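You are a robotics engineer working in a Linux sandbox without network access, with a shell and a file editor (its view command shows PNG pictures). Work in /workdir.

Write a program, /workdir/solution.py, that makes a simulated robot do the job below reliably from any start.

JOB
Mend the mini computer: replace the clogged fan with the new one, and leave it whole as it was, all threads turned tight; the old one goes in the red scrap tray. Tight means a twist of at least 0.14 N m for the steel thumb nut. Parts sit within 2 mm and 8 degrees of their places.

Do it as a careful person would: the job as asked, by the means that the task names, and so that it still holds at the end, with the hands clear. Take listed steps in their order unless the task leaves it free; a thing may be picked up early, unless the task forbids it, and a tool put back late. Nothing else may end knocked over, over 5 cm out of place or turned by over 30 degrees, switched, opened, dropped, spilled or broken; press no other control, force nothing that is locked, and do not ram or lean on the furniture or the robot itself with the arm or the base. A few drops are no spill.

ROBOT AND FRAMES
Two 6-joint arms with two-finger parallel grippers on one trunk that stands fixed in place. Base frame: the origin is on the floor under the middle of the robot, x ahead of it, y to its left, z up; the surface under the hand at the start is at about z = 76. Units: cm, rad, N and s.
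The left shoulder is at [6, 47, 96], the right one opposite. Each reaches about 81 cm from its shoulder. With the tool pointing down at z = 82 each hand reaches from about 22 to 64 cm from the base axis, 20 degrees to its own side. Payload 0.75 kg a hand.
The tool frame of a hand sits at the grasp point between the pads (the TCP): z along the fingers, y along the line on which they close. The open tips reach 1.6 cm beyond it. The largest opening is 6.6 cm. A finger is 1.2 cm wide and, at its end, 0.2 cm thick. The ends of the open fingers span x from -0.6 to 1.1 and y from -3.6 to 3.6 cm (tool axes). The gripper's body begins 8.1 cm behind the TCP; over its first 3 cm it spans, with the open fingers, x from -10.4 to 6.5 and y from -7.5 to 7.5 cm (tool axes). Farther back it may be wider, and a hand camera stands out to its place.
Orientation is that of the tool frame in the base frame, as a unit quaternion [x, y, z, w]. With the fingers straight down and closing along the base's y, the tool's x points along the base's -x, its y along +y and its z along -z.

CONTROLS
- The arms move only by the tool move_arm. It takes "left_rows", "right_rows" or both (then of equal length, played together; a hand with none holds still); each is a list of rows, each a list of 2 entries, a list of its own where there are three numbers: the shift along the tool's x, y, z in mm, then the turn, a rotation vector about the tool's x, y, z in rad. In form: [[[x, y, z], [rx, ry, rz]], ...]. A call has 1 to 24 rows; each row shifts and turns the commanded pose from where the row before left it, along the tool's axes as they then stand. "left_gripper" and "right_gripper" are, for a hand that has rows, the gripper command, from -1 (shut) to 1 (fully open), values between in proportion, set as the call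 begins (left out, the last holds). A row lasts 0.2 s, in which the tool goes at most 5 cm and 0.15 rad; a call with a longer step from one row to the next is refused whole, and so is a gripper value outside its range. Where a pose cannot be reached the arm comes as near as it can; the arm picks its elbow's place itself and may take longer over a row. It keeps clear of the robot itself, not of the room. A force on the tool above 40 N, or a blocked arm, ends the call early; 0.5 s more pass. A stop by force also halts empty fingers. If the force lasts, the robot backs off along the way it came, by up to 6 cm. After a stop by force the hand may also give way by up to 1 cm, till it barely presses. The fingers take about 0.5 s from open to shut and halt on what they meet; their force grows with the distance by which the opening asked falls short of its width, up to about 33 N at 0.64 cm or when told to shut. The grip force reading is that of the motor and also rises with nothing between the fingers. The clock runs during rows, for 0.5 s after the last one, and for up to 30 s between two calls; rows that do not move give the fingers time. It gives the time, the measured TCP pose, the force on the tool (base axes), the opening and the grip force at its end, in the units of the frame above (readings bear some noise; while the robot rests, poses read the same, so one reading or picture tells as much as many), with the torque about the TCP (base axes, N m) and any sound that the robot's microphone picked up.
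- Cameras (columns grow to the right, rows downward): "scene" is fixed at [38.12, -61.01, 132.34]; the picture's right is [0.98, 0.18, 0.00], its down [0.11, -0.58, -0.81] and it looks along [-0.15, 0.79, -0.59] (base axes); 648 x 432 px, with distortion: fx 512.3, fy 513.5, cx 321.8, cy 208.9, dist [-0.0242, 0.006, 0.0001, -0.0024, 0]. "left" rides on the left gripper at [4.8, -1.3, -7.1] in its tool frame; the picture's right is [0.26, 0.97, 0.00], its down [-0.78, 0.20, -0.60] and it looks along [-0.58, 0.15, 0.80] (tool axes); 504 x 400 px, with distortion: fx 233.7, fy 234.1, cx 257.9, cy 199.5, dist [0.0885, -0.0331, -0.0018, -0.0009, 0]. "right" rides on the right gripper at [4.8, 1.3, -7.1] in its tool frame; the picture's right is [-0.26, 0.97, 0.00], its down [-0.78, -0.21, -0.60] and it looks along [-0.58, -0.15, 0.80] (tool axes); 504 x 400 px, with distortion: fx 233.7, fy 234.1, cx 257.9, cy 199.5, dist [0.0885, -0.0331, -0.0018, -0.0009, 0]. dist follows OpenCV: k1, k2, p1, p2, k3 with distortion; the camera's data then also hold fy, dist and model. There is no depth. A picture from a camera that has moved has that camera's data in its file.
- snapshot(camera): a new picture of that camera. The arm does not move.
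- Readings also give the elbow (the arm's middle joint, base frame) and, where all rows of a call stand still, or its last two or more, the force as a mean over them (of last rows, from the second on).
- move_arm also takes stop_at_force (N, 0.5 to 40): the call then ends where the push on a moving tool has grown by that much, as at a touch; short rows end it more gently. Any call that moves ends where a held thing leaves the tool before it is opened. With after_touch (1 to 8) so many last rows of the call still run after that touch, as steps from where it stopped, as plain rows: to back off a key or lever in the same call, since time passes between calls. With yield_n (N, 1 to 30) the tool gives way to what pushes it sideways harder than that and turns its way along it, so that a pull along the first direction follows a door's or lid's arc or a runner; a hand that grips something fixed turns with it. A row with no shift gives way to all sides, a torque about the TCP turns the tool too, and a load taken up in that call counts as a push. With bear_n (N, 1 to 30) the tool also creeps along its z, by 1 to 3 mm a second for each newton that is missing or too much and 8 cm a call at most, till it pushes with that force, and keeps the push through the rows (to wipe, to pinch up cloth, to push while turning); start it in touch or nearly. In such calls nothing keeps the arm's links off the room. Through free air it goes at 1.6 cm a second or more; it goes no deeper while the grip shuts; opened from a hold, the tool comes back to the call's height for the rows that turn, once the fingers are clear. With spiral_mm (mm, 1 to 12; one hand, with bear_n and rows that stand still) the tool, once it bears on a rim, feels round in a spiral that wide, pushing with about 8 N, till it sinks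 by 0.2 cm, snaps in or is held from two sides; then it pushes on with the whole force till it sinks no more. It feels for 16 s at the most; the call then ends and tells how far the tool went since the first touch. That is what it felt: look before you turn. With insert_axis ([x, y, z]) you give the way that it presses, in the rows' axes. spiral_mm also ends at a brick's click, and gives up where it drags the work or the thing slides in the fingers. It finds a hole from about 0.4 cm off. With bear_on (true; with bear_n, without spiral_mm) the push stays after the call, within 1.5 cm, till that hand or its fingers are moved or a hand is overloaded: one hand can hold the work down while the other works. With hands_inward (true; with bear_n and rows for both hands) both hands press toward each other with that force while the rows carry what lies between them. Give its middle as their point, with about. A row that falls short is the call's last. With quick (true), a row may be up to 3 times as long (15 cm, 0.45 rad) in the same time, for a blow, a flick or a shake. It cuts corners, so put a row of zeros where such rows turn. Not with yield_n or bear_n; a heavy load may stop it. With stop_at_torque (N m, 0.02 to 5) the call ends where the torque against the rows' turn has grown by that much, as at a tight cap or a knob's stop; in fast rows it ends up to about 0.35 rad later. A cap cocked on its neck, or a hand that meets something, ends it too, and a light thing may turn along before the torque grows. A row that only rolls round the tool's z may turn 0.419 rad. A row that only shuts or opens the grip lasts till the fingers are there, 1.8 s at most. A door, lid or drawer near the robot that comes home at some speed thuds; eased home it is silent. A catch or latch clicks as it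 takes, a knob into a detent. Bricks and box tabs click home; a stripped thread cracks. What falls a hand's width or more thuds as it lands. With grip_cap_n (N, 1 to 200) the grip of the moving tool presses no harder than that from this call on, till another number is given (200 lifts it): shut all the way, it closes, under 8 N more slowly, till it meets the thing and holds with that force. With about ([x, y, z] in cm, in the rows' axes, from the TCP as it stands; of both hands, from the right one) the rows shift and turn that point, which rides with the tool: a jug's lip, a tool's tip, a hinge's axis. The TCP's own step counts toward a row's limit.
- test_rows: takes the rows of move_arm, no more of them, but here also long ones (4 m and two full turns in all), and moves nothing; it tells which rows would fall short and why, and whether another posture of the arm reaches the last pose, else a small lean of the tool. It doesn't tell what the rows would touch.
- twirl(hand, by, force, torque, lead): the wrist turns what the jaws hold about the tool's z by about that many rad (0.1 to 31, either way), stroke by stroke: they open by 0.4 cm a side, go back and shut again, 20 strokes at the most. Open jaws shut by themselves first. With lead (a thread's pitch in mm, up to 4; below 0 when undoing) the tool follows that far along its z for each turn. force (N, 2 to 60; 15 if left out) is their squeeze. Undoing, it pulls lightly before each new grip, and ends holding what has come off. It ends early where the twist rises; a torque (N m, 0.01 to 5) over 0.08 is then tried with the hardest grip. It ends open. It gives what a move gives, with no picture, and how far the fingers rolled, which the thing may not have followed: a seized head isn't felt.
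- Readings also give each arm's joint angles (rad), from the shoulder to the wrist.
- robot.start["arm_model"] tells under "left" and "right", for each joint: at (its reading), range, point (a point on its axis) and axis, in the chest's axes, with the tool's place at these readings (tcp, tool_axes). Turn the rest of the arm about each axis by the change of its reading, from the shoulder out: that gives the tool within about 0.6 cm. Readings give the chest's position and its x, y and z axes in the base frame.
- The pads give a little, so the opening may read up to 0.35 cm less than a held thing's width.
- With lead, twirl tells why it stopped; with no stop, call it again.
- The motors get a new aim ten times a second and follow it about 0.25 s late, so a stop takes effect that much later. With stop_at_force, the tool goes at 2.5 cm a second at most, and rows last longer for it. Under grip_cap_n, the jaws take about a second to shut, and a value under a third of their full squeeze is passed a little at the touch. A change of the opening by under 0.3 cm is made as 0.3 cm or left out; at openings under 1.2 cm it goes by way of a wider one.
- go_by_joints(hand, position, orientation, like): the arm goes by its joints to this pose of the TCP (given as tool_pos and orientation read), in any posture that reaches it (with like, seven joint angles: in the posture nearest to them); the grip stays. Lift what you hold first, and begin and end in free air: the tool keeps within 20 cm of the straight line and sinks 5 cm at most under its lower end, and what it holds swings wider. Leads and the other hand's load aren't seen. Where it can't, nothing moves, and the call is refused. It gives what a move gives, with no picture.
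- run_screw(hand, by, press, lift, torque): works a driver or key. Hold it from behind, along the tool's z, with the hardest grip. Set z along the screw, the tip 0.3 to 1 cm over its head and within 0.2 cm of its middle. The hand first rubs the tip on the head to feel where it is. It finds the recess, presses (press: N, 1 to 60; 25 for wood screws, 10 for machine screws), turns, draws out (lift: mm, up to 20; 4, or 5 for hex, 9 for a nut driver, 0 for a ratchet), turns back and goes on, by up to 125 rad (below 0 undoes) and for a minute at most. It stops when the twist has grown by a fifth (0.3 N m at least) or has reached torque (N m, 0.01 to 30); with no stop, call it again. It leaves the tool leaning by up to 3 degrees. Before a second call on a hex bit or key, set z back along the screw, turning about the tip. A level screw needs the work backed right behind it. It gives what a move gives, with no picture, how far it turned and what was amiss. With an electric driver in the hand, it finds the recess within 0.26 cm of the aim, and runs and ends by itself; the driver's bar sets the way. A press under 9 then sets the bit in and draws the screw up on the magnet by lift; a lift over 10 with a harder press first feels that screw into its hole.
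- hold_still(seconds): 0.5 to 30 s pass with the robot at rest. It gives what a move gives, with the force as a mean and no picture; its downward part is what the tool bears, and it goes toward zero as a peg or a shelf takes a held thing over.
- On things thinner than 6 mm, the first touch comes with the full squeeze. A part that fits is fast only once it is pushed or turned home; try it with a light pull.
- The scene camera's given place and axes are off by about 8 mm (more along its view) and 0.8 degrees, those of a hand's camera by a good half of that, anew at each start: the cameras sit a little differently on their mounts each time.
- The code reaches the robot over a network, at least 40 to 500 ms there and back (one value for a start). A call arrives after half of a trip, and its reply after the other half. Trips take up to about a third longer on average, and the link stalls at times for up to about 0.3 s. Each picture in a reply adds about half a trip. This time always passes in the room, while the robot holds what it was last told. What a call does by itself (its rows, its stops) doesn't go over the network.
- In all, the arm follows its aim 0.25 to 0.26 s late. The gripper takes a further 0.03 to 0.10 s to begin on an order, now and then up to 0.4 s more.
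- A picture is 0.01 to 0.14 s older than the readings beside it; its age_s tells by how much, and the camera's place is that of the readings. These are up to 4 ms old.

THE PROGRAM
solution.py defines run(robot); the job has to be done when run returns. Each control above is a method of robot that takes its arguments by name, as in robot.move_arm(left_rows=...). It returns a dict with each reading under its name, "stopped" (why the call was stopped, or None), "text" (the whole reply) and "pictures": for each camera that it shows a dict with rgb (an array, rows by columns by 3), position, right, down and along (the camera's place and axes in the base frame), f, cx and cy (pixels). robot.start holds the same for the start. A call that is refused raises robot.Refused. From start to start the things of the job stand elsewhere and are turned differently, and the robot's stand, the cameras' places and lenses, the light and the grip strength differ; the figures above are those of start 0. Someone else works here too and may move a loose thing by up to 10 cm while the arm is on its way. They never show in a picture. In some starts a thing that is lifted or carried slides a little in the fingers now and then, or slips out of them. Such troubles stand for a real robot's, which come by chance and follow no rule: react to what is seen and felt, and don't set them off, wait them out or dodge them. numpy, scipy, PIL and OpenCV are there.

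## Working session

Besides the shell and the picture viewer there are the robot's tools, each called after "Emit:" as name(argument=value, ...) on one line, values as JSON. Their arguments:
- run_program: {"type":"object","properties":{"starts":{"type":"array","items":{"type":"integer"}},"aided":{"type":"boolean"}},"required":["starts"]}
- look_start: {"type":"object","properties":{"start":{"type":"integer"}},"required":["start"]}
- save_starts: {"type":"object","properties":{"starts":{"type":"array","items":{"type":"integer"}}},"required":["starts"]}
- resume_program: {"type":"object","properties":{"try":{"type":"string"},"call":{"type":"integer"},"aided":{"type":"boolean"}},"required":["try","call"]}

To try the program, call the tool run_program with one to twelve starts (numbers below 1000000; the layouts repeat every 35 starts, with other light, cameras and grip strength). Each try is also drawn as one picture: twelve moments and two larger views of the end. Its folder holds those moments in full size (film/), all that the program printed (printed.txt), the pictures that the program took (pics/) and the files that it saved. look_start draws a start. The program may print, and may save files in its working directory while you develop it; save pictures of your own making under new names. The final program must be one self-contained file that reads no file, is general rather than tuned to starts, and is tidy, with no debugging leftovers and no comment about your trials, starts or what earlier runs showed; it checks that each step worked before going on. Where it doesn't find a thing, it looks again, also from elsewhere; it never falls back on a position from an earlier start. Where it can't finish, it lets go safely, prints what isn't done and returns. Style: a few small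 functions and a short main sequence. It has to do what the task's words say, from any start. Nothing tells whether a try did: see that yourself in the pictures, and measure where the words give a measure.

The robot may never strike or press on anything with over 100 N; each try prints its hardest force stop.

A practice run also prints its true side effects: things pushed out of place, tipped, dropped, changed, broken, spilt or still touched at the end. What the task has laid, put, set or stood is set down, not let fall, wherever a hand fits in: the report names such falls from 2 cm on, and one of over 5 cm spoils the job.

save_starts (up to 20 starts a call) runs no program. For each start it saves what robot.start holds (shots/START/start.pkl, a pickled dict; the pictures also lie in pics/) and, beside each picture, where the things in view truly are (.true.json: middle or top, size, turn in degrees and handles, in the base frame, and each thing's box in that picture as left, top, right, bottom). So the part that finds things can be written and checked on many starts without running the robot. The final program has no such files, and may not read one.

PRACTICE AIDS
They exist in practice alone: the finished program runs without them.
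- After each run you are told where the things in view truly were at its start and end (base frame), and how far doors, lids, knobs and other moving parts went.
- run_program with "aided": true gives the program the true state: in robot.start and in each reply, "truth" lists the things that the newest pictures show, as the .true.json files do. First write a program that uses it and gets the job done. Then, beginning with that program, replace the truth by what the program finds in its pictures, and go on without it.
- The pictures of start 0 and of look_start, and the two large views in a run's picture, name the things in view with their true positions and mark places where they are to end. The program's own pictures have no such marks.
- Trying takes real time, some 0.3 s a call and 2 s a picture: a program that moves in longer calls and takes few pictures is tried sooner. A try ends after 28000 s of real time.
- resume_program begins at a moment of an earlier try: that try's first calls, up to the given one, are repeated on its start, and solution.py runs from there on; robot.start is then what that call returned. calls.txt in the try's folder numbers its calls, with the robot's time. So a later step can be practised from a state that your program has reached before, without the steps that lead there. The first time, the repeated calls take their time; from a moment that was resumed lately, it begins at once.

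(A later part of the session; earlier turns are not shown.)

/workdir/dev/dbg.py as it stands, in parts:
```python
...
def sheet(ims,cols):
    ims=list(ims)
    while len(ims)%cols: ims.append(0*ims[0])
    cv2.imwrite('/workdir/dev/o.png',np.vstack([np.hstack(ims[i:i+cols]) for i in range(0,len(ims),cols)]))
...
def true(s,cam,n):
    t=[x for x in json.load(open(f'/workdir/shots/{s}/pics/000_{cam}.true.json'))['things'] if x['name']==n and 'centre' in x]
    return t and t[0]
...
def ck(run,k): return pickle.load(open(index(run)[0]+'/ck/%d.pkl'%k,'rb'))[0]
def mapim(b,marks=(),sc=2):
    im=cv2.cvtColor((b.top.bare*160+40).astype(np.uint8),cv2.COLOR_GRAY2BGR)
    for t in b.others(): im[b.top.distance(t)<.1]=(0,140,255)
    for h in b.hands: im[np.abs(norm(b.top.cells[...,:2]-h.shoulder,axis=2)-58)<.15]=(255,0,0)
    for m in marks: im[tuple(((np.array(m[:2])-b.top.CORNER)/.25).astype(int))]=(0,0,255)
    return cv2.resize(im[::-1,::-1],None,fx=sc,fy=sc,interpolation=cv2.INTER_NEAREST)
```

```bash
cd /workdir/dev; cat src/h*.py; cat dry.py
```

```text
# ---------------------------------------------------------------- the job

THREAD_TURN, THREAD_DEPTH = 38, .5
TIGHT = .14
CROSSWISE = 1.25


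def look_round(bench):
    """Find the things and the free parts of the top, and get to know both hands."""
    bench.top.survey(bench.scene(), 200, [])
    for thing in bench.others():
        thing.lay(None)
    for thing in (bench.tray, bench.case, bench.new_fan):
        if not bench.spot(thing):
            raise Trouble(f"the {thing.name} is not to be seen")
    for hand in sorted(bench.hands, key=lambda hand: hand is bench.nearest_hand(bench.case)):
        thing = bench.case if hand is bench.nearest_hand(bench.case) else min(
            (bench.case, bench.tray), key=lambda thing: norm(thing.place[:2] - hand.shoulder))
        for _ in bench.overlook(bench.use(hand), thing.place, 11):
            if hand.mount_score < .85:
                hand.calibrate()
            hand.grip(6.6)
            if hand.mount_score and bench.search(hand, thing):
                bench.top.survey(hand.view(), 30, bench.others())
        if not hand.mount_score:
            raise Trouble(f"the {hand.side} camera does not see its fingers")
        for x in (42, 28):
            bench.travel(hand, on_table((x, 26 * hand.sign, 0), 18) @ grasp(0, 0))
            bench.top.survey(hand.view(), 42, bench.others())
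    bench.home = bench.stand = bench.case.place
    bench.top.clear(bench.case, 2)
    bench.top.clear(bench.tray, .1)


def places_near(bench, middle):
    """Places round a given one where the case has room, and how far from it they are."""
    shifts = np.array(list(itertools.product(range(-16, 17), range(-16, 17), np.arange(-10, 11) * .15)))
    room = bench.room(bench.case, middle + shifts)
    return middle + shifts[room > 0], (norm(shifts * [1, 1, 9], axis=1) - np.minimum(room, 2))[room > 0]


def shift_case(bench, places, costs):
    """Set the case at the cheapest of these places; tells whether a hand was fit to."""
    case = bench.case
    hand, hold = bench.choose(case, lambda hand, hold: bench.best_place(hand, case, hold, places, costs)[0])
    if hand:
        place = bench.best_place(hand, case, hold, places, costs)[1]
        bench.take(hand, case, hold)
        bench.set_down(hand, place)
        bench.stand = case.place
    return hand is not None


def studs_at(places):
    return np.array([places[:, :2] + end * STUD * np.c_[np.cos(places[:, 2]), np.sin(places[:, 2])] for end in (1, -1)])


def is_steady(bench, places, spare=0):
    """Where both studs are so far from the top's edge that the case cannot tip over it when they are pressed."""
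    return bench.top.at(bench.top.inland(bench.case), studs_at(places)).min(0) > 4 + spare


def suits(bench, hand, places, spare):
    """Where the case is steady and a hand reaches both studs from straight above. While the old fan is in, the other hand must reach one."""
    studs = studs_at(places)
    helped = (bench.old_fan.place is not None) | (norm(studs - hand.partner.shoulder, axis=2).min(0) < 72 - spare)
    return is_steady(bench, places, spare) & (norm(studs - hand.shoulder, axis=2).max(0) < 58.5 - spare) & helped


def has_crept(bench):
    """Whether the case, which turns a little with its nuts, has come close to the edge, or left its stand and come close to something."""
    place = bench.case.place[None]
    turned = abs(wrap(place[0, 2] - bench.stand[2])) > .2
    return not is_steady(bench, place)[0] or turned and bench.room(bench.case, place)[0] < .3


def bring_case_near(bench):
    """Move the case if it has crept or the working hand does not reach it well. That is the hand with more room to put things aside."""
    parking, _ = bench.free_places(bench.lid, lambda places: 0)
    hands = sorted(bench.hands, key=lambda hand: -(norm(parking[:, :2] - hand.shoulder, axis=1) < 56).sum())
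    places, costs = places_near(bench, bench.stand)
    for spare, hand in itertools.product((2.5, 1), [bench.worker] if bench.worker else hands):
        fit, near = suits(bench, hand, places, spare), suits(bench, hand, bench.case.place[None], 0)[0]
        if near and not has_crept(bench) or shift_case(bench, places[fit], costs[fit]) or near:
            bench.worker = hand
            return hand
    bench.survey(bench.use(bench.nearest_hand(bench.case)), bench.case)
    bench.top.clear(bench.case, 2)
    raise Trouble("the case cannot be brought within reach")


def nut_height(nut):
    return THREAD_DEPTH * np.clip(nut.undone / THREAD_TURN, 0, 1)


def over_stud(bench, nut, height, along=.15):
    """The tool's pose, in the case's frame, round a nut that is this high above the lid, with the lid in the camera's view."""
    for turn in (.4, 0, .8, -.4, 1.2):
        pose = raised(frame(nut.seat), height) @ grasp(.35, (nut.seat[0] < 0) * PI + bench.worker.sign * turn, along=along)
        if bench.worker.solve(bench.case.pose @ pose, roll=2.7) is not None:
            return pose
    raise Trouble("a nut is out of reach")


def pinch_nut(hand, nut):
    hand.grip(0)
    if not 1.7 < hand.opening < 2.3:
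        nut.lay(place_of(hand.pose), LID_TOP, fallen=True)
        raise Trouble("the fingers missed the nut")


def come_to_nut(bench, nut):
    hand = bench.use(bring_case_near(bench))
    pose = over_stud(bench, nut, nut_height(nut))
    hand.grip(3.6)
    bench.approach(hand, bench.case, pose, 1.7)
    hand.settle(bench.case.pose @ pose, .2, .5)
    pinch_nut(hand, nut)


def regrip(bench, nut, turn):
    """Let go of the nut, centre the hand on it anew and take it again, ready for a turn."""
    hand, case, height = bench.worker, bench.case, nut_height(nut)
    hand.press(0)
    if has_crept(bench):
        hand.grip(3.3)
        come_to_nut(bench, nut)
    pose = over_stud(bench, nut, height)
    hand.grip(3.3)
    hand.roll(hand.roll_for(case.pose @ pose))
    with case.seen_as(np.vstack([SHUT_CASE, moved(NUT, raised(frame(nut.seat), height))])):
        bench.align(hand, case, pose, .17)
    hand.wind_up(turn)
    pinch_nut(hand, nut)


def turn_nut(bench, nut, by, press, twist, step=.41):
    """Turn a nut, bearing on it so that the case stays put. Tells whether that was ended by a twist of so many N m."""
    hand = bench.worker
    regrip(bench, nut, by)
    hand.press(press)
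    start = hand.angles[5]
    try:
        return hand.roll(by, step, stop_at_torque=twist)
    finally:
        nut.undone += hand.spin * (hand.angles[5] - start)


def take_off_nut(bench, nut):
    if nut.place is not None:
        return
    come_to_nut(bench, nut)
    binds = 0
    for _ in range(14):
        if turn_nut(bench, nut, STROKE, min(7 + binds, 13), min(.05 + .01 * binds, .1)):
            binds += 1
            turn_nut(bench, nut, .4, 15, .4, .1)
        if nut.undone > THREAD_TURN + 3:
            regrip(bench, nut, 0)
            if lift_from_case(bench, nut, THREAD_DEPTH, 1):
                return bench.put_aside(bench.worker)
    raise Trouble("a nut does not come off")


def lift_from_case(bench, part, height, rise):
    """Grip a part at a height over its seat and lift it; if the case comes along, set it down again."""
    hand, low, seat = bench.worker, bench.worker.pose, raised(frame(part.seat), height)
    bench.close_on(hand, part, bench.case.pose @ seat)
    hand.heard = ""
    for more in np.arange(.3, 3, .4):
        hand.go(raised(low, rise + more), .3, touching=True)
        risen = hand.pose[2, 3] - low[2, 3]
        if risen > rise:
            break
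    if "pop" in hand.heard or hand.left_behind(bench.case, seat[:3, 3], risen):
        return True
    hand.go(low, .3, touching=True)
    hand.load = None
    return False


def over_lid(bench, height):
    """The handier of the tool's two poses, in the case's frame, round a lid at this height."""
    return min((raised(hold, height) for hold in bench.lid.grasps), key=lambda pose: bench.effort(bench.worker, bench.case.pose @ pose, bench.case))


def take_off_lid(bench):
    """The held lid hides the case, so it is rolled crosswise to show that the case has stayed down."""
    if bench.lid.place is not None:
        return
    bench.case.edges = SHUT_CASE
    hand, case, lid = bench.use(bring_case_near(bench)), bench.case, bench.lid
    pose = over_lid(bench, RIM + .15)
    hand.grip(6.6)
    bench.approach(hand, case, pose, 1.3)
    bench.align(hand, case, pose, .1)
    bench.close_on(hand, lid, raised(case.pose, RIM))
    low, turn, case.edges = hand.pose, -CROSSWISE * np.sign(hand.spin * hand.angles[5]), CLOGGED_CASE
    hand.settle(raised(low, 3.3), .3, .4)
    hand.roll(turn)
    with case.seen_as(CASE_ENDS):
        stayed = hand.look(case)
    if not stayed:
        hand.roll(-turn)
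        hand.go(raised(low, .3), .3, touching=True)
        bench.release(hand, 4)
        lid.lay(case.place, RIM, fallen=True)
        raise Trouble("the case came up with the lid")
    bench.put_aside(hand)


def plan_pull(bench):
    """Poses in the case's frame for the hand that pulls the fan and for the one that pinches a stud, well apart."""
    case, worker, helper, options = bench.case, bench.worker, bench.worker.partner, []
    pulls = [grasp(SEAT + .35, yaw, tilt) for yaw in (PI / 2, -PI / 2) for tilt in (0, .25, -.25, .5, -.5)]
    pinches = [frame([end * STUD, 0, 3.6], [0, 0, yaw]) @ frame(turn=[0, PI + tilt, 0]) @ frame([-.38, 0, -1.1])
               for end in (1, -1) for yaw in np.arange(24) * PI / 12 for tilt in (.5, .65, .8, -.7, -.85, -1)]
    pulls, pinches = ([pose for pose in poses if hand.reaches(case.pose @ pose, raised(case.pose @ pose, 6))
                       and bench.clearance(hand, case.pose @ pose, 5, case) > .2] for hand, poses in ((worker, pulls), (helper, pinches)))
    for pull, pinch in itertools.product(pulls, pinches):
        middles, radii = helper.spheres(pinch, .5)
        apart = min((norm(middles[:, None] - others, axis=2) - radii[:, None] - sizes).min()
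                    for others, sizes in (worker.spheres(raised(pull, rise), 4.8) for rise in (0, 2, 4, 6)))
        if apart > -.3:
            options.append((min(apart, .8) - norm(pull[:2, 2]) + .5 * min(pinch[2, 0], 0), pull, pinch))
    if not options:
        places, costs = places_near(bench, case.place)
        fit = suits(bench, worker, places, 1) & (np.abs(places[:, 2] - case.place[2]) > .4)
        shift_case(bench, places[fit], (costs - 15 * suits(bench, worker, places, 2.5))[fit])
        raise Trouble("the hands could not both get at the case where it stood")
    return max(options, key=lambda option: option[0])[1:]


def pull_old_fan(bench):
    """The fan is a push fit, so one hand holds the case down by a stud while the other pulls."""
    case, worker = bench.case, bring_case_near(bench)
    helper, (pull, pinch) = worker.partner, plan_pull(bench)
    case.edges = CLOGGED_CASE
    bench.use(helper).grip(5)
    bench.approach(helper, case, pinch, 2.2)
    helper.grip(2.4)
    helper.settle(case.pose @ pinch, .2, .5)
    helper.grip(0)
    if helper.opening < .2:
        raise Trouble("the fingers missed the stud")
    helper.press(6)
    worker.grip(4.8)
    bench.approach(worker, case, pull, 3, 3)
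    bench.align(worker, case, raised(pull, 1.2), .15)
    bench.align(worker, case, pull, .2)
    case.edges = EMPTY_CASE
    if not lift_from_case(bench, bench.old_fan, 0, 1.7):
        case.edges = CLOGGED_CASE
        raise Trouble("the old fan does not come out")
    worker.go(raised(worker.pose, 3))
    helper.relax()
    helper.grip(1.6)
    helper.go(raised(helper.pose @ frame([0, 0, -2]), .7), .5)
    helper.go(helper.pose @ frame([0, 0, -7]))
    bench.rest(helper)


def scrap_old_fan(bench):
    fan, tray = bench.old_fan, bench.tray

    def into_tray(hand, hold):
        places = tray.place + np.outer(np.arange(24), [0, 0, PI / 12])
        return bench.best_place(hand, fan, hold, places, np.zeros(24), .4)

    if fan.place is None:
        pull_old_fan(bench)
    for _ in range(5):
        if fan.place is not None and tray.distance(fan.pose[:3, 3]) == 0:
            return
        hand = next((hand for hand in bench.hands if hand.load), None)
        if hand is None:
            hand, hold = bench.choose(fan, lambda hand, hold: into_tray(hand, hold)[0])
            if hand:
                bench.take(hand, fan, hold)
        place = hand and into_tray(hand, inv(hand.in_hand))[1]
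        if place is None:
            bench.pass_on(fan, bench.nearest_hand(tray))
            continue
        pose = frame([0, 0, .4], [0, 0, place[2] - tray.place[2]])
        bench.approach(hand, tray, pose @ inv(hand.in_hand), 3)
        bench.set_down(hand, place_of(tray.pose @ pose), .4)
    raise Trouble("the old fan does not get to the tray")


def take_upright(bench, thing, fits=lambda hold: True):
    """Take a thing from straight above with the working hand, passing it nearer first if need be."""
    for _ in range(4):
        hand, hold = bench.choose(thing, lambda hand, hold: 0 if hand is bench.worker and hold[2, 2] < -.999 and fits(hold) else np.inf)
        if hand:
            return bench.take(hand, thing, hold)
        bench.pass_on(thing, bench.worker)
    raise Trouble(f"the {thing.name} does not get within reach")


def search_pattern(width, count=20):
    """Offsets that spiral out from a point."""
    return [width * np.sqrt(i / count) * np.array([np.cos(2.4 * i), np.sin(2.4 * i), 0]) for i in range(count)]


def snap_in(hand, pose):
    """Press the held thing home, harder and harder. Tells whether it was heard to snap."""
    hand.heard = ""
    with contextlib.suppress(Trouble):
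        hand.go(pose, .25, touching=True)
        for force in (12, 18, *range(22, 44, 3)):
            if hand.push < 26 and "snap" not in hand.heard:
                hand.press(force)
    hand.press(0)
    return "snap" in hand.heard


def fit_new_fan(bench):
    hand, case, fan = bench.worker, bench.case, bench.new_fan
    take_upright(bench, fan)
    seats = [frame([0, 0, SEAT], [0, 0, quarter * PI / 2]) for quarter in range(4)]
    seat = min((seat for seat in seats if abs((seat @ inv(hand.in_hand))[0, 1]) > .7),
               key=lambda seat: abs(hand.roll_for(case.pose @ seat @ inv(hand.in_hand)) + hand.spin * hand.angles[5]))
    bench.approach(hand, case, seat @ inv(hand.in_hand), 3.3)
    for offset in search_pattern(.15, 5):
        hand.check_load()
        pose = frame(offset) @ seat @ inv(hand.in_hand)
        bench.align(hand, case, raised(pose, 1.4), .15)
        bench.align(hand, case, raised(pose, .7), .1)
        if snap_in(hand, case.pose @ pose):
            case.edges = WALLS
            return bench.release(hand, 4.5)
    raise Trouble("the new fan does not snap in")


def put_on_lid(bench):
    """The lid is lined up crosswise and rolled back; then it tries for the studs, a little apart each time."""
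    hand, case, lid = bench.use(bring_case_near(bench)), bench.case, bench.lid
    bench.travel(hand, case.pose @ raised(over_lid(bench, RIM), 5))
    if lid.place is None:
< truncated lines 340-446 >
...has slipped away, and lift the empty hands clear."""
    for hand in bench.hands:
        if hand.load and abs(hand.opening - hand.load.size[1]) > .6:
            hand.load.lay(place_of(hand.pose @ hand.in_hand), fallen=True)
            hand.load = None
        if hand.load is None and hand.pose[2, 3] < TABLE + 10:
            hand.relax()
            hand.grip(hand.opening + 1)
            hand.go(hand.above(hand.pose @ frame([0, 0, -3]), 3), 1)


def fit_posture(picture, nut, tip, yaw):
    """The score, x and y of a nut that is tipped in a given way."""
    place, spread = np.r_[nut.place[:2], yaw], np.array([.3, .3, .2, .03, .03, .12])
    edges = nut_outline(tip, on_table(place, nut.lie[0]), picture.camera)
    places = place + np.array(list(itertools.product(np.arange(-1.2, 1.3, .1), np.arange(-1.2, 1.3, .1), [0])))
    pose = on_table(places[picture.contrast(edges, places, nut.lie[0], .1).argmax()], nut.lie[0])
    score, x, _ = picture.fit(edges, lambda x: inv(picture.camera) @ pose @ frame(*np.split(spread * x, 2)), np.zeros(6), 3)
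    return score - .004 * x @ x + .08 * (tip > 1), *apply(pose, (spread * x)[:3])[:2]


def unlikely(bench, nut, place):
    """Whether a place for a nut is amid clutter or inside something."""
    solids = bench.others(nut, bench.tray) if nut.lie[0] < (3 if bench.lid.place is None else 1) else []
    return bench.top.bare_share(place, 2.5) < .4 or any(solid.distance(on_table(place, .6)[:3, 3]) < .5 for solid in solids)


def examine_nut(bench, hand, nut):
    """Tell from three sides how a nut is tipped. Gives a score, the tip, the place and the height."""
    postures = [(0, 0), (PI, PI), *itertools.product((.8, PI / 2), np.arange(18) * PI / 9)]
    pictures = [hand.view() for _ in bench.overlook(hand, nut.place, 8 + nut.lie[0])]
    for picture, decoy in itertools.product(pictures, bench.decoys(nut)):
        picture.hide(*decoy)
    fits = np.array([[fit_posture(picture, nut, *posture) for picture in pictures] for posture in postures])
    best = fits[..., 0].mean(1).argmax()
    (tip, yaw), scores, spots = postures[best], fits[best, :, 0], fits[best, :, 1:]
    place = np.r_[np.median(spots, 0), yaw]
    return scores.mean() - .06 * norm(spots.std(0)) - .15 * unlikely(bench, nut, place), tip, place, nut.lie[0]


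def nut_clues(bench, hand, nut):
    """Places and heights at which a fallen nut may lie: where its rims seem to show, at grey spots of the table, and where it was last."""
    last, bias, grey, clues = (nut.place, nut.lie[0]), hand.bias, 0, []
    for _ in bench.overlook(hand, nut.place, 13):
        grey = np.maximum(grey, bench.top.greyness(hand.view(), bench.others(nut)))
        if bench.search(hand, nut):
            clues.append((nut.place, nut.lie[0]))
        nut.lay(*last, fallen=True)
        hand.bias = bias
    for rank in (1, 3):
        spot = bench.top.cells.reshape(-1, 3)[grey.argmax()]
        if grey.max() > .05:
            clues.insert(rank, (spot * [1, 1, 0], 0))
        grey *= norm(bench.top.cells - spot, axis=2) > 2.5
    return clues + [(last[0], height) for height in {last[1], 0}]


def find_nut(bench, hand, nut):
    """Examine the clues till one is clear, round where the nut was last and else round the case. The best match counts."""
    last = nut.place, nut.lie[0]
    for origin in (last, (bench.case.place, 0)):
        nut.lay(*origin, fallen=True)
        finds = []
        for clue in nut_clues(bench, hand, nut):
            nut.lay(*clue, fallen=True)
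            finds.append(examine_nut(bench, hand, nut))
            if finds[-1][0] > .58:
                break
        score, tip, place, height = max(finds, key=lambda find: find[0])
        if score > .45:
            nut.tip = tip
            return nut.lay(place, height, fallen=True)
    nut.lay(*last, fallen=True)
    raise Trouble("a nut is not to be found")


def right_nut(bench, nut):
    """Take a tipped nut with the hand aslant, and set it down with the hand tilted the other way. Tells whether a hand was fit to."""
    holds = [grasp(.15 if nut.tip == PI else .45, yaw + turn, share * tilt) for yaw in np.arange(-2, 3) * .6 * (nut.tip == PI)
             for turn, tilt in ((0, .62), (PI, -.8)) for share in (1, .5, 0)]
    hand, hold = bench.choose(nut, lambda hand, hold: norm(nut.place[:2] - hand.shoulder) / 10 - 15 * nut.tip * abs(hold[2, 0]) - 3 * hold[2, 0], holds)
    if hand is None:
        return False
    bench.use(hand).grip(4.2)
    nut.fallen = False
    for above in (4, 1.8):
        bench.travel(hand, raised(nut.pose @ hold, above))
        with nut.seen_as(nut_outline(nut.tip, nut.pose, hand.pose @ hand.mount)):
            hand.look(nut)
    hand.settle(nut.pose @ hold, .15, .5)
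    bench.close_on(hand, nut, nut.pose)
    way, middle = np.sign(hold[1, 1]), apply(hand.in_hand @ resting(nut.tip), [0, 0, .875])
    turn = min(nut.tip, way * np.arcsin(hold[2, 0]) + .61 + .09 * way)
    nut.tip -= turn
    hand.in_hand = frame(middle, [0, way * turn, 0]) @ frame(turn=turn_of(hand.in_hand))
    hand.in_hand = hand.in_hand @ frame(-apply(resting(nut.tip), [0, 0, .875]))
    bench.put_aside(hand)
    nut.fallen = True
    return True


def drag_free(bench, thing):
    """Slide a thing into the open, with the fingertips on its top."""
    hand, others = bench.use(bench.nearest_hand(thing)), bench.others(thing)

    def merit(way):
        gaps = [min(other.distance(apply(frame(share * way) @ thing.pose, thing.edges[:, :3])).min() for other in others)
                for share in np.arange(1, 6) / 5]
        return (np.minimum(gaps, 2).sum() + 5 * min(bench.room(thing, (thing.place + way)[None])[0], 1)
                - max(norm((thing.place + way)[:2] - hand.shoulder) - 54, 0))

    way = max((5 * np.array([np.cos(angle), np.sin(angle), 0]) for angle in np.arange(16) * PI / 8), key=merit)
    top = frame(apply(thing.pose, [0, 0, thing.size[2]]))
    poses = [top @ grasp(-.5 * abs(np.sin(tilt)), yaw, tilt) for yaw in np.arange(8) * PI / 4 for tilt in (0, .3, .6)]
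    pose = min(poses, key=lambda pose: sum(bench.effort(hand, frame(share * way) @ pose, thing, *others) for share in (0, 1)))
    hand.grip(0)
    bench.travel(hand, raised(pose, 2))
    for depth in np.arange(7) * .25:
        hand.go(raised(pose, -depth), .3, touching=True)
        if hand.push > 15:
            break
    hand.go(raised(frame(way) @ pose, -depth), .3, touching=True)
    hand.lift(4)
    thing.lay(thing.place + way, fallen=True)


def lift_free(bench, thing):
    """Take a thing that lies askew by any grasp, level it and put it aside. Tells whether a hand was fit to."""
    hand, hold = bench.choose(thing, lambda hand, hold: .5 * abs(hold[0, 3]), thing.spare_grasps)
    if hand:
        top = apply(thing.pose, thing.corners()[::2])[:, 2].max() - TABLE
        bench.take(hand, thing, hold)
        hand.go(on_table(place_of(hand.pose @ hand.in_hand), top) @ inv(hand.in_hand), .3, touching=True)
        bench.put_aside(hand)
    return hand is not None


def on_seat(bench, part):
    shift = apply(inv(bench.case.pose), part.pose[:3, 3]) - part.seat
    if part in bench.nuts:
        return norm(shift * [1, 1, .4]) < .4
    return norm(shift) < .4 and abs(wrap(part.place[2] - bench.case.place[2], part.period)) < .1


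def recover(bench, thing):
    """Find a thing that has fallen. Unless it is back on its seat, see that it lies flat on the table, with room for the fingers."""
    hand, struck = bench.use(bench.nearest_hand(thing)), []
    hand.grip(6.6)
    thing.fallen = True
    if thing in bench.nuts:
        find_nut(bench, hand, thing)
    else:
        next(bench.overlook(hand, thing.place, 9))
        bench.find(hand, thing)
        struck = [nut for nut in bench.nuts if nut.place is not None and thing.distance(nut.pose[:3, 3]) < 3]
    for nut in struck:
        nut.fallen = True
    flat = norm(thing.lie[1:]) < .12 and not thing.tip
    if flat and thing.seat and on_seat(bench, thing):
        return thing.lay(None)
    if flat and thing.lie[0] < .8:
        thing.lay(thing.place, .4 * (bench.tray.distance(raised(thing.pose, .5)[:3, 3]) == 0))
        if thing in (bench.case, bench.tray) or not struck and bench.choose(thing, lambda hand, hold: 0)[0]:
            return
    if not (right_nut if thing.tip else lift_free)(bench, thing):
        drag_free(bench, thing)


def tidy_up(bench):
    """Put aside what is still held, and see to what has fallen."""
    let_go(bench)
    for hand in bench.hands:
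        if hand.load:
            bench.put_aside(bench.use(hand))
    for _ in range(10):
        astray = [thing for thing in bench.others() if thing.fallen or thing.tip]
        if not astray:
            return
        recover(bench, astray[0])
    raise Trouble(f"the {astray[0].name} does not come to lie right")


def attempt(bench, step, *arguments):
    """Do a step, starting it again after trouble. Tells whether it worked."""
    for tries in range(7):
        try:
            if tries:
                tidy_up(bench)
            step(bench, *arguments)
            return True
        except Exception as trouble:
            print(f"{step.__name__.replace('_', ' ')}: {trouble}")
    return False


def put_down(bench):
    """Lower what is held till it rests on something, and open."""
    let_go(bench)
    for hand in bench.hands:
        if hand.load:
            goal = hand.pose
            while hand.pose[2, 3] < goal[2, 3] + .7:
                goal = raised(goal, -.5)
                hand.go(goal, .3, touching=True)
            bench.release(hand, 6)


def withdraw(bench):
    for hand in bench.hands:
        bench.rest(hand)


def run(robot):
    bench = Bench(robot)
    first, second = bench.nuts
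    steps = [(look_round,), (take_off_nut, first), (take_off_nut, second), (take_off_lid,), (scrap_old_fan,),
             (fit_new_fan,), (put_on_lid,), (screw_on_nut, first), (screw_on_nut, second), (put_case_back,)]
    while steps and attempt(bench, *steps[0]):
        del steps[0]
    if steps:
        print("Not done:", ", ".join(step[0].__name__.replace("_", " ") for step in steps))
        if not attempt(bench, tidy_up):
            attempt(bench, put_down)
    attempt(bench, withdraw)
"""Kinematic dry run of the planner on a layout: perfect arms, perfect sight."""
import sys,traceback
from dbg import *
import sol
def build(s,seed=0,verbose=False):
    rng=np.random.default_rng(s+100*seed)
    def t(n):
        for cam in ('scene','left','right'):
            x=true(s,cam,n)
            if x: return np.r_[x['centre'][:2],np.radians(x['yaw'])]
    D=on_table(t('empty white reel'))@inv(on_table((53.5,-9.5,np.radians(-70))))
    clutter=[]
    for n,pl,size in (('reel',(53.5,-9.5,0),(5,5,2.4)),('mug',(63,-17,0),(7.8,7.8,9.5)),('handle',(60.3,-21.7,1.05),(4,1.5,8)),('scale',(71,3,0),(22,17,2.1)),('iron',(66.1,34.4,0),(6,18,4.9)),('holder',(59.5,46.5,0),(6,8,1.7)),('stain',(58,18,0),(4,5,0)),('bottle',(77,-18,0),(7,7,21))):
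        c=Thing(n,None,size,PI);c.place=place_of(D@on_table(pl));clutter.append(c)
    class R:
        start=start(s)
        class Refused(Exception):pass
    b=Bench(R());b.truth=dict(case=t('mini computer case'),tray=t('red scrap tray'));b.truth['new fan']=t('new fan');b.notes=[];b.hits={};b.clutter=clutter
    loc=apply(inv(D),b.top.cells);bare=(loc[...,0]>30.5)&(loc[...,1]>-24.5)
    for c in clutter: bare&=b.top.distance(c)>.5
    b.top.bare=bare
    def send(h,rows,aim,**o):
        k=o.get(h.side+'_gripper')
        if k is not None: h.opening=(k+1)*3.3 if k>-1 else b.want
        a0=h.angles.copy();h.aim=aim.copy();h.angles=h.wanted.copy();h.heard+='snap';b.calls=getattr(b,'calls',0)+1
        return bool(o.get('stop_at_torque')) and rows[0][1][2]>0 and b.nut.undone<5.7
    def route(h,goal,step=2.5):
        r=Arm.route(h,goal,step)
        for q in r:
            P=h.forward(q);m,rad=h.spheres(P,h.opening)
            pts=apply(P@h.in_hand,h.load.corners()) if h.load else m[:0]
            for c in clutter+b.others():
                if c.size[2]==0: continue
                d=(c.distance(m)-rad)[0 if c in clutter else 4:].min()
                if len(pts) and c in clutter: d=min(d,c.distance(pts).min()-.01)
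                if d<0: b.hits[b.step,h.side,c.name]=min(round(d,1),b.hits.get((b.step,h.side,c.name),0))
            o=h.partner;m2,r2=o.spheres(o.pose,o.opening);d=(norm(m[:,None]-m2,axis=2)-rad[:,None]-r2).min()
            if d<-.5: b.hits[b.step,'hands']=min(round(d,1),b.hits.get((b.step,'hands'),0))
            if norm(apply(P,[0,0,-20])[:2])<21: b.hits[b.step,'trunk']=1
        return r
    for h in b.hands:
        h.send=functools.partial(send,h);h.route=functools.partial(route,h);h.mount_score=1;h.push=0;h.view=lambda *a,**k:None
        h.look=lambda *a,**k:True;h.left_behind=lambda *a:True
        def load(h=h): return h.pose@h.in_hand
        h.check_load=load
    b.top.survey=lambda *a:None;b.scene=lambda:[b.rest(h) for h in b.hands] and None
    def spot(thing): thing.lay(b.truth[thing.name]);return True
    b.spot=spot;b.want=1.93
    f=b.close_on
    def close_on(h,th,pose):
        b.want=th.size[1]-.12;f(h,th,pose);b.want=1.93
    b.close_on=close_on
    g=b.set_down
    def set_down(h,place,*a):
        n=h.load.name;g(h,place,*a);b.notes.append('%s:%s(%d,%d)'%(h.side[0],n,*place[:2]))
        if n=='lid' and all(x.place is not None for x in b.nuts): b.notes.append('GAP%.0f'%min(norm(np.linspace(b.case.place[:2],place[:2],9)-x.place[:2],axis=1).min() for x in b.nuts))
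    b.set_down=set_down
    rg=sol.regrip
    def wander(end,sign):
        a=sign*rng.uniform(0,.4);P=b.case.pose@frame([-end*2,0,0])@frame(rng.normal(0,.3,3)*[1,1,0],[0,0,a])@frame([end*2,0,0]);b.case.place=np.r_[place_of(P)[:2],b.case.place[2]+a]
    b.wander=wander
    return b
def dry(s,seed=0):
    b=build(s,seed)
    orig=sol.attempt
    def attempt(bench,step,*a):
        b.step=step.__name__;b.nut=a and a[0];r=orig(bench,step,*a)
        if b.step=='take_off_nut': b.wander(np.sign(a[0].seat[0]),1)
        if b.step=='screw_on_nut': b.wander(np.sign(a[0].seat[0]),-1)
        return r
    sol.attempt=attempt;B=sol.Bench;sol.Bench=lambda r:b;sol.print=lambda *a:b.notes.append('!'+' '.join(a)[:70])
    pp=sol.plan_pull
    def plan(bench):
        r=pp(bench);b.notes.append('pull%.1f/%.1f'%(r[0][2,0],r[1][2,0]));return r
    sol.plan_pull=plan
    try: sol.run(b.robot)
    except Exception as e: b.notes.append('CRASH '+b.step+' '+repr(e)+str(traceback.extract_tb(e.__traceback__)[-1].lineno))
    sol.attempt=orig;sol.Bench=B;sol.plan_pull=pp
    return '%d %s %s %s'%(s,b.worker and b.worker.side[0],' '.join(b.notes),b.hits or '')
if __name__=='__main__':
    from multiprocessing import Pool
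    seed=int(sys.argv[1]);ss=[int(x) for x in sys.argv[3:]] or range(35)
    with Pool(2) as p:
        for r in p.starmap(dry,[(s,seed) for s in ss]):
            if sys.argv[2]=='all' or '!' in r or '{' in r or 'CRASH' in r: print(r.replace('np.float64',''))
```

```bash
cd /workdir/dev; python - <<'E'
from dbg import *
for cam in ('scene','left','right'):
    print(true(12,cam,'empty white reel'))
E
cat dbg.py | head -70; ls ../runs | grep -E "start(12|47|82|117|432|607)$"; time python dry.py 1 all 12 29
```

```text
{'name': 'empty white reel', 'centre': [53.5, 0.5, 77.2], 'size': [5.0, 5.0, 2.4], 'yaw': -70.0, 'tilt': 0, 'foot_top_z': [76.0, 78.4], 'box': [171, 285, 208, 323]}
{'name': 'empty white reel', 'centre': [53.5, 0.5, 77.2], 'size': [5.0, 5.0, 2.4], 'yaw': -70.0, 'tilt': 0, 'foot_top_z': [76.0, 78.4], 'box': [-5, 103, 50, 139]}
{'name': 'empty white reel', 'centre': [53.5, 0.5, 77.2], 'size': [5.0, 5.0, 2.4], 'yaw': -70.0, 'tilt': 0, 'foot_top_z': [76.0, 78.4], 'box': [339, 187, 382, 227]}
import sys,time,json,pickle,os;sys.path.insert(0,'/workdir/dev')
from sol import *
np.set_printoptions(precision=2,suppress=True,linewidth=200)
def draw(p,M=None,T=None,sc=2,gam=.8,crop=None,text=''):
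    im=cv2.resize((255*(p.shot['rgb'][...,::-1]/255)**gam).astype(np.uint8),None,fx=sc,fy=sc,interpolation=cv2.INTER_CUBIC)
    if M is not None:
        px,n,way,w,seen=p.find_edges(M,T,1.5)
        for u,a,b,c in zip(px,way,w,seen):
            if c: cv2.circle(im,tuple(np.round((u+.5)*sc-.5).astype(int).tolist()),1,(0,255,0) if b>.4 and abs(a)<.8 else (255,0,255),-1)
        if crop:
            c=np.round(p.project(T[:3,3])*sc).astype(int);k=int(crop*sc);im=cv2.copyMakeBorder(im,k,k,k,k,0);c=np.clip(c,0,np.array(im.shape[1::-1])-2*k);im=im[c[1]:c[1]+2*k,c[0]:c[0]+2*k].copy()
    cv2.putText(im,text,(4,16),0,.55,(0,255,255),2)
    return im
def sheet(ims,cols):
    ims=list(ims)
    while len(ims)%cols: ims.append(0*ims[0])
    cv2.imwrite('/workdir/dev/o.png',np.vstack([np.hstack(ims[i:i+cols]) for i in range(0,len(ims),cols)]))
def start(s): return pickle.load(open(f'/workdir/shots/{s}/start.pkl','rb'))
def true(s,cam,n):
    t=[x for x in json.load(open(f'/workdir/shots/{s}/pics/000_{cam}.true.json'))['things'] if x['name']==n and 'centre' in x]
    return t and t[0]
SD=np.array([1,1,1.5,.06,.06,.1])
def fit6(p,M,T0,reach=5,SD=SD):
    f=lambda x:T0@frame((SD*x)[:3],(SD*x)[3:]);sc,x,_=p.fit(M,f,np.zeros(6),reach);return sc,f(x)

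import glob,functools
@functools.lru_cache(None)
def index(run):
    d=glob.glob('/workdir/runs/'+run)[0]
    ns=[int(l.split()[0]) for l in open(d+'/calls.txt') if 'snapshot' in l]
    fs=sorted((f for f in glob.glob(d+'/pics/*.png') if not os.path.basename(f).startswith('000')),key=lambda f:int(os.path.basename(f).split('_')[0]))
    return d,dict(zip(ns[::-1],fs[::-1]))
def shot(run,n):
    f=index(run)[1][n];j=json.load(open(f[:-4]+'.json'));j['rgb']=cv2.imread(f)[...,::-1];return j
def looks(run): return pickle.load(open(index(run)[0]+'/looks.pkl','rb'))
def ck(run,k): return pickle.load(open(index(run)[0]+'/ck/%d.pkl'%k,'rb'))[0]
def mapim(b,marks=(),sc=2):
    im=cv2.cvtColor((b.top.bare*160+40).astype(np.uint8),cv2.COLOR_GRAY2BGR)
    for t in b.others(): im[b.top.distance(t)<.1]=(0,140,255)
    for h in b.hands: im[np.abs(norm(b.top.cells[...,:2]-h.shoulder,axis=2)-58)<.15]=(255,0,0)
    for m in marks: im[tuple(((np.array(m[:2])-b.top.CORNER)/.25).astype(int))]=(0,0,255)
    return cv2.resize(im[::-1,::-1],None,fx=sc,fy=sc,interpolation=cv2.INTER_NEAREST)
039_start12
056_start47
061_start82
068_start117
073_start432
077_start607
12 l l:case(48,13) l:nut(50,25) l:nut(36,10) l:lid(40,21) GAP10 l:case(47,12) !scrap old fan: the hands could not both get at the case where it stood pull-0.2/0.6 l:old fan(47,4) r:old fan(42,-5) l:case(51,16) {('scrap_old_fan', 'right', 'reel'): (-0.1)}
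29 l l:nut(41,24) l:nut(39,20) l:lid(50,17) GAP10 pull0.5/0.6 l:old fan(49,-4) r:old fan(43,-12) l:new fan(45,30) 
real	0m14.216s
user	0m24.307s
sys	0m1.181s
```

```bash
cd /workdir/dev; ls ../runs/061_start82 ../runs/068_start117 ../runs/068_start117/ck ../runs/061_start82/ck 2>&1 | head -60; ls -d ../runs/*/ck | tail -40 | tr '\n' ' '; cat sol_wrap.py | tail -60
```

```text
ls: cannot access '../runs/068_start117/ck': No such file or directory
../runs/061_start82:
calls.pkl
calls.txt
ck
film
film.png
gos.pkl
log.txt
looks.pkl
pics
printed.txt
solution.py
v

../runs/061_start82/ck:
0.pkl
1.pkl
10.pkl
2.pkl
3.pkl
4.pkl
5.pkl
6.pkl
7.pkl
8.pkl
9.pkl

../runs/068_start117:
calls.txt
film
film.png
pics
printed.txt
solution.py
../runs/067_start101/ck ../runs/067_start102/ck ../runs/067_start103/ck ../runs/067_start104/ck ../runs/067_start105/ck ../runs/067_start106/ck ../runs/067_start107/ck ../runs/067_start108/ck ../runs/067_start97/ck ../runs/067_start98/ck ../runs/067_start99/ck ../runs/070_start104/ck ../runs/071_start128/ck ../runs/071_start142/ck ../runs/071_start147/ck ../runs/071_start148/ck ../runs/071_start150/ck ../runs/071_start154/ck ../runs/071_start155/ck ../runs/071_start161/ck ../runs/071_start168/ck ../runs/071_start185/ck ../runs/071_start220/ck ../runs/071_start255/ck ../runs/072_start115/ck ../runs/072_start163/ck ../runs/072_start177/ck ../runs/072_start183/ck ../runs/072_start189/ck ../runs/072_start190/ck ../runs/072_start203/ck ../runs/072_start220/ck ../runs/072_start255/ck ../runs/072_start290/ck ../runs/072_start325/ck ../runs/072_start360/ck ../runs/074_start430/ck ../runs/074_start465/ck ../runs/074_start500/ck ../runs/074_start535/ck import sys
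sys.path.insert(0,'/workdir/dev')
import wrap
def run(robot):
    wrap.main(robot)
```

```bash
cd /workdir/dev; time python dry.py 1 all > dry_base1.txt; grep -c . dry_base1.txt; grep -E '\{|!' dry_base1.txt | cut -c1-330
```

```text
35
12 l l:case(48,13) l:nut(50,25) l:nut(36,10) l:lid(40,21) GAP10 l:case(47,12) !scrap old fan: the hands could not both get at the case where it stood pull-0.2/0.6 l:old fan(47,4) r:old fan(42,-5) l:case(51,16) {('scrap_old_fan', 'right', 'reel'): (-0.1)}
15 l l:nut(45,12) l:nut(45,18) l:lid(34,17) GAP10 pull-0.2/0.6 l:old fan(40,-4) r:old fan(36,-14) l:new fan(51,23) {('fit_new_fan', 'left', 'iron'): (-0.5)}
26 l l:nut(47,20) l:nut(33,3) l:lid(35,25) GAP10 pull0.5/0.6 l:old fan(34,-4) r:old fan(35,-19) l:new fan(49,27) {('scrap_old_fan', 'trunk'): 1}
real	4m3.843s
user	6m52.180s
sys	0m13.173s
```

```bash
cd /workdir/dev; cat > t9.py <<'E'
from dbg import *
ims=[]
for run,k in (('061_start82',4),('071_start155',5),('071_start148',4),('072_start163',4),('072_start183',4),('072_start203',4)):
    try: b=ck(run,k)
    except Exception as e: print(run,e);continue
    im=mapim(b,sc=2)
    cv2.putText(im,run,(4,16),0,.55,(0,255,255),2);ims.append(im)
sheet(ims,2)
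E
python t9.py
```

```text
(no output)
```

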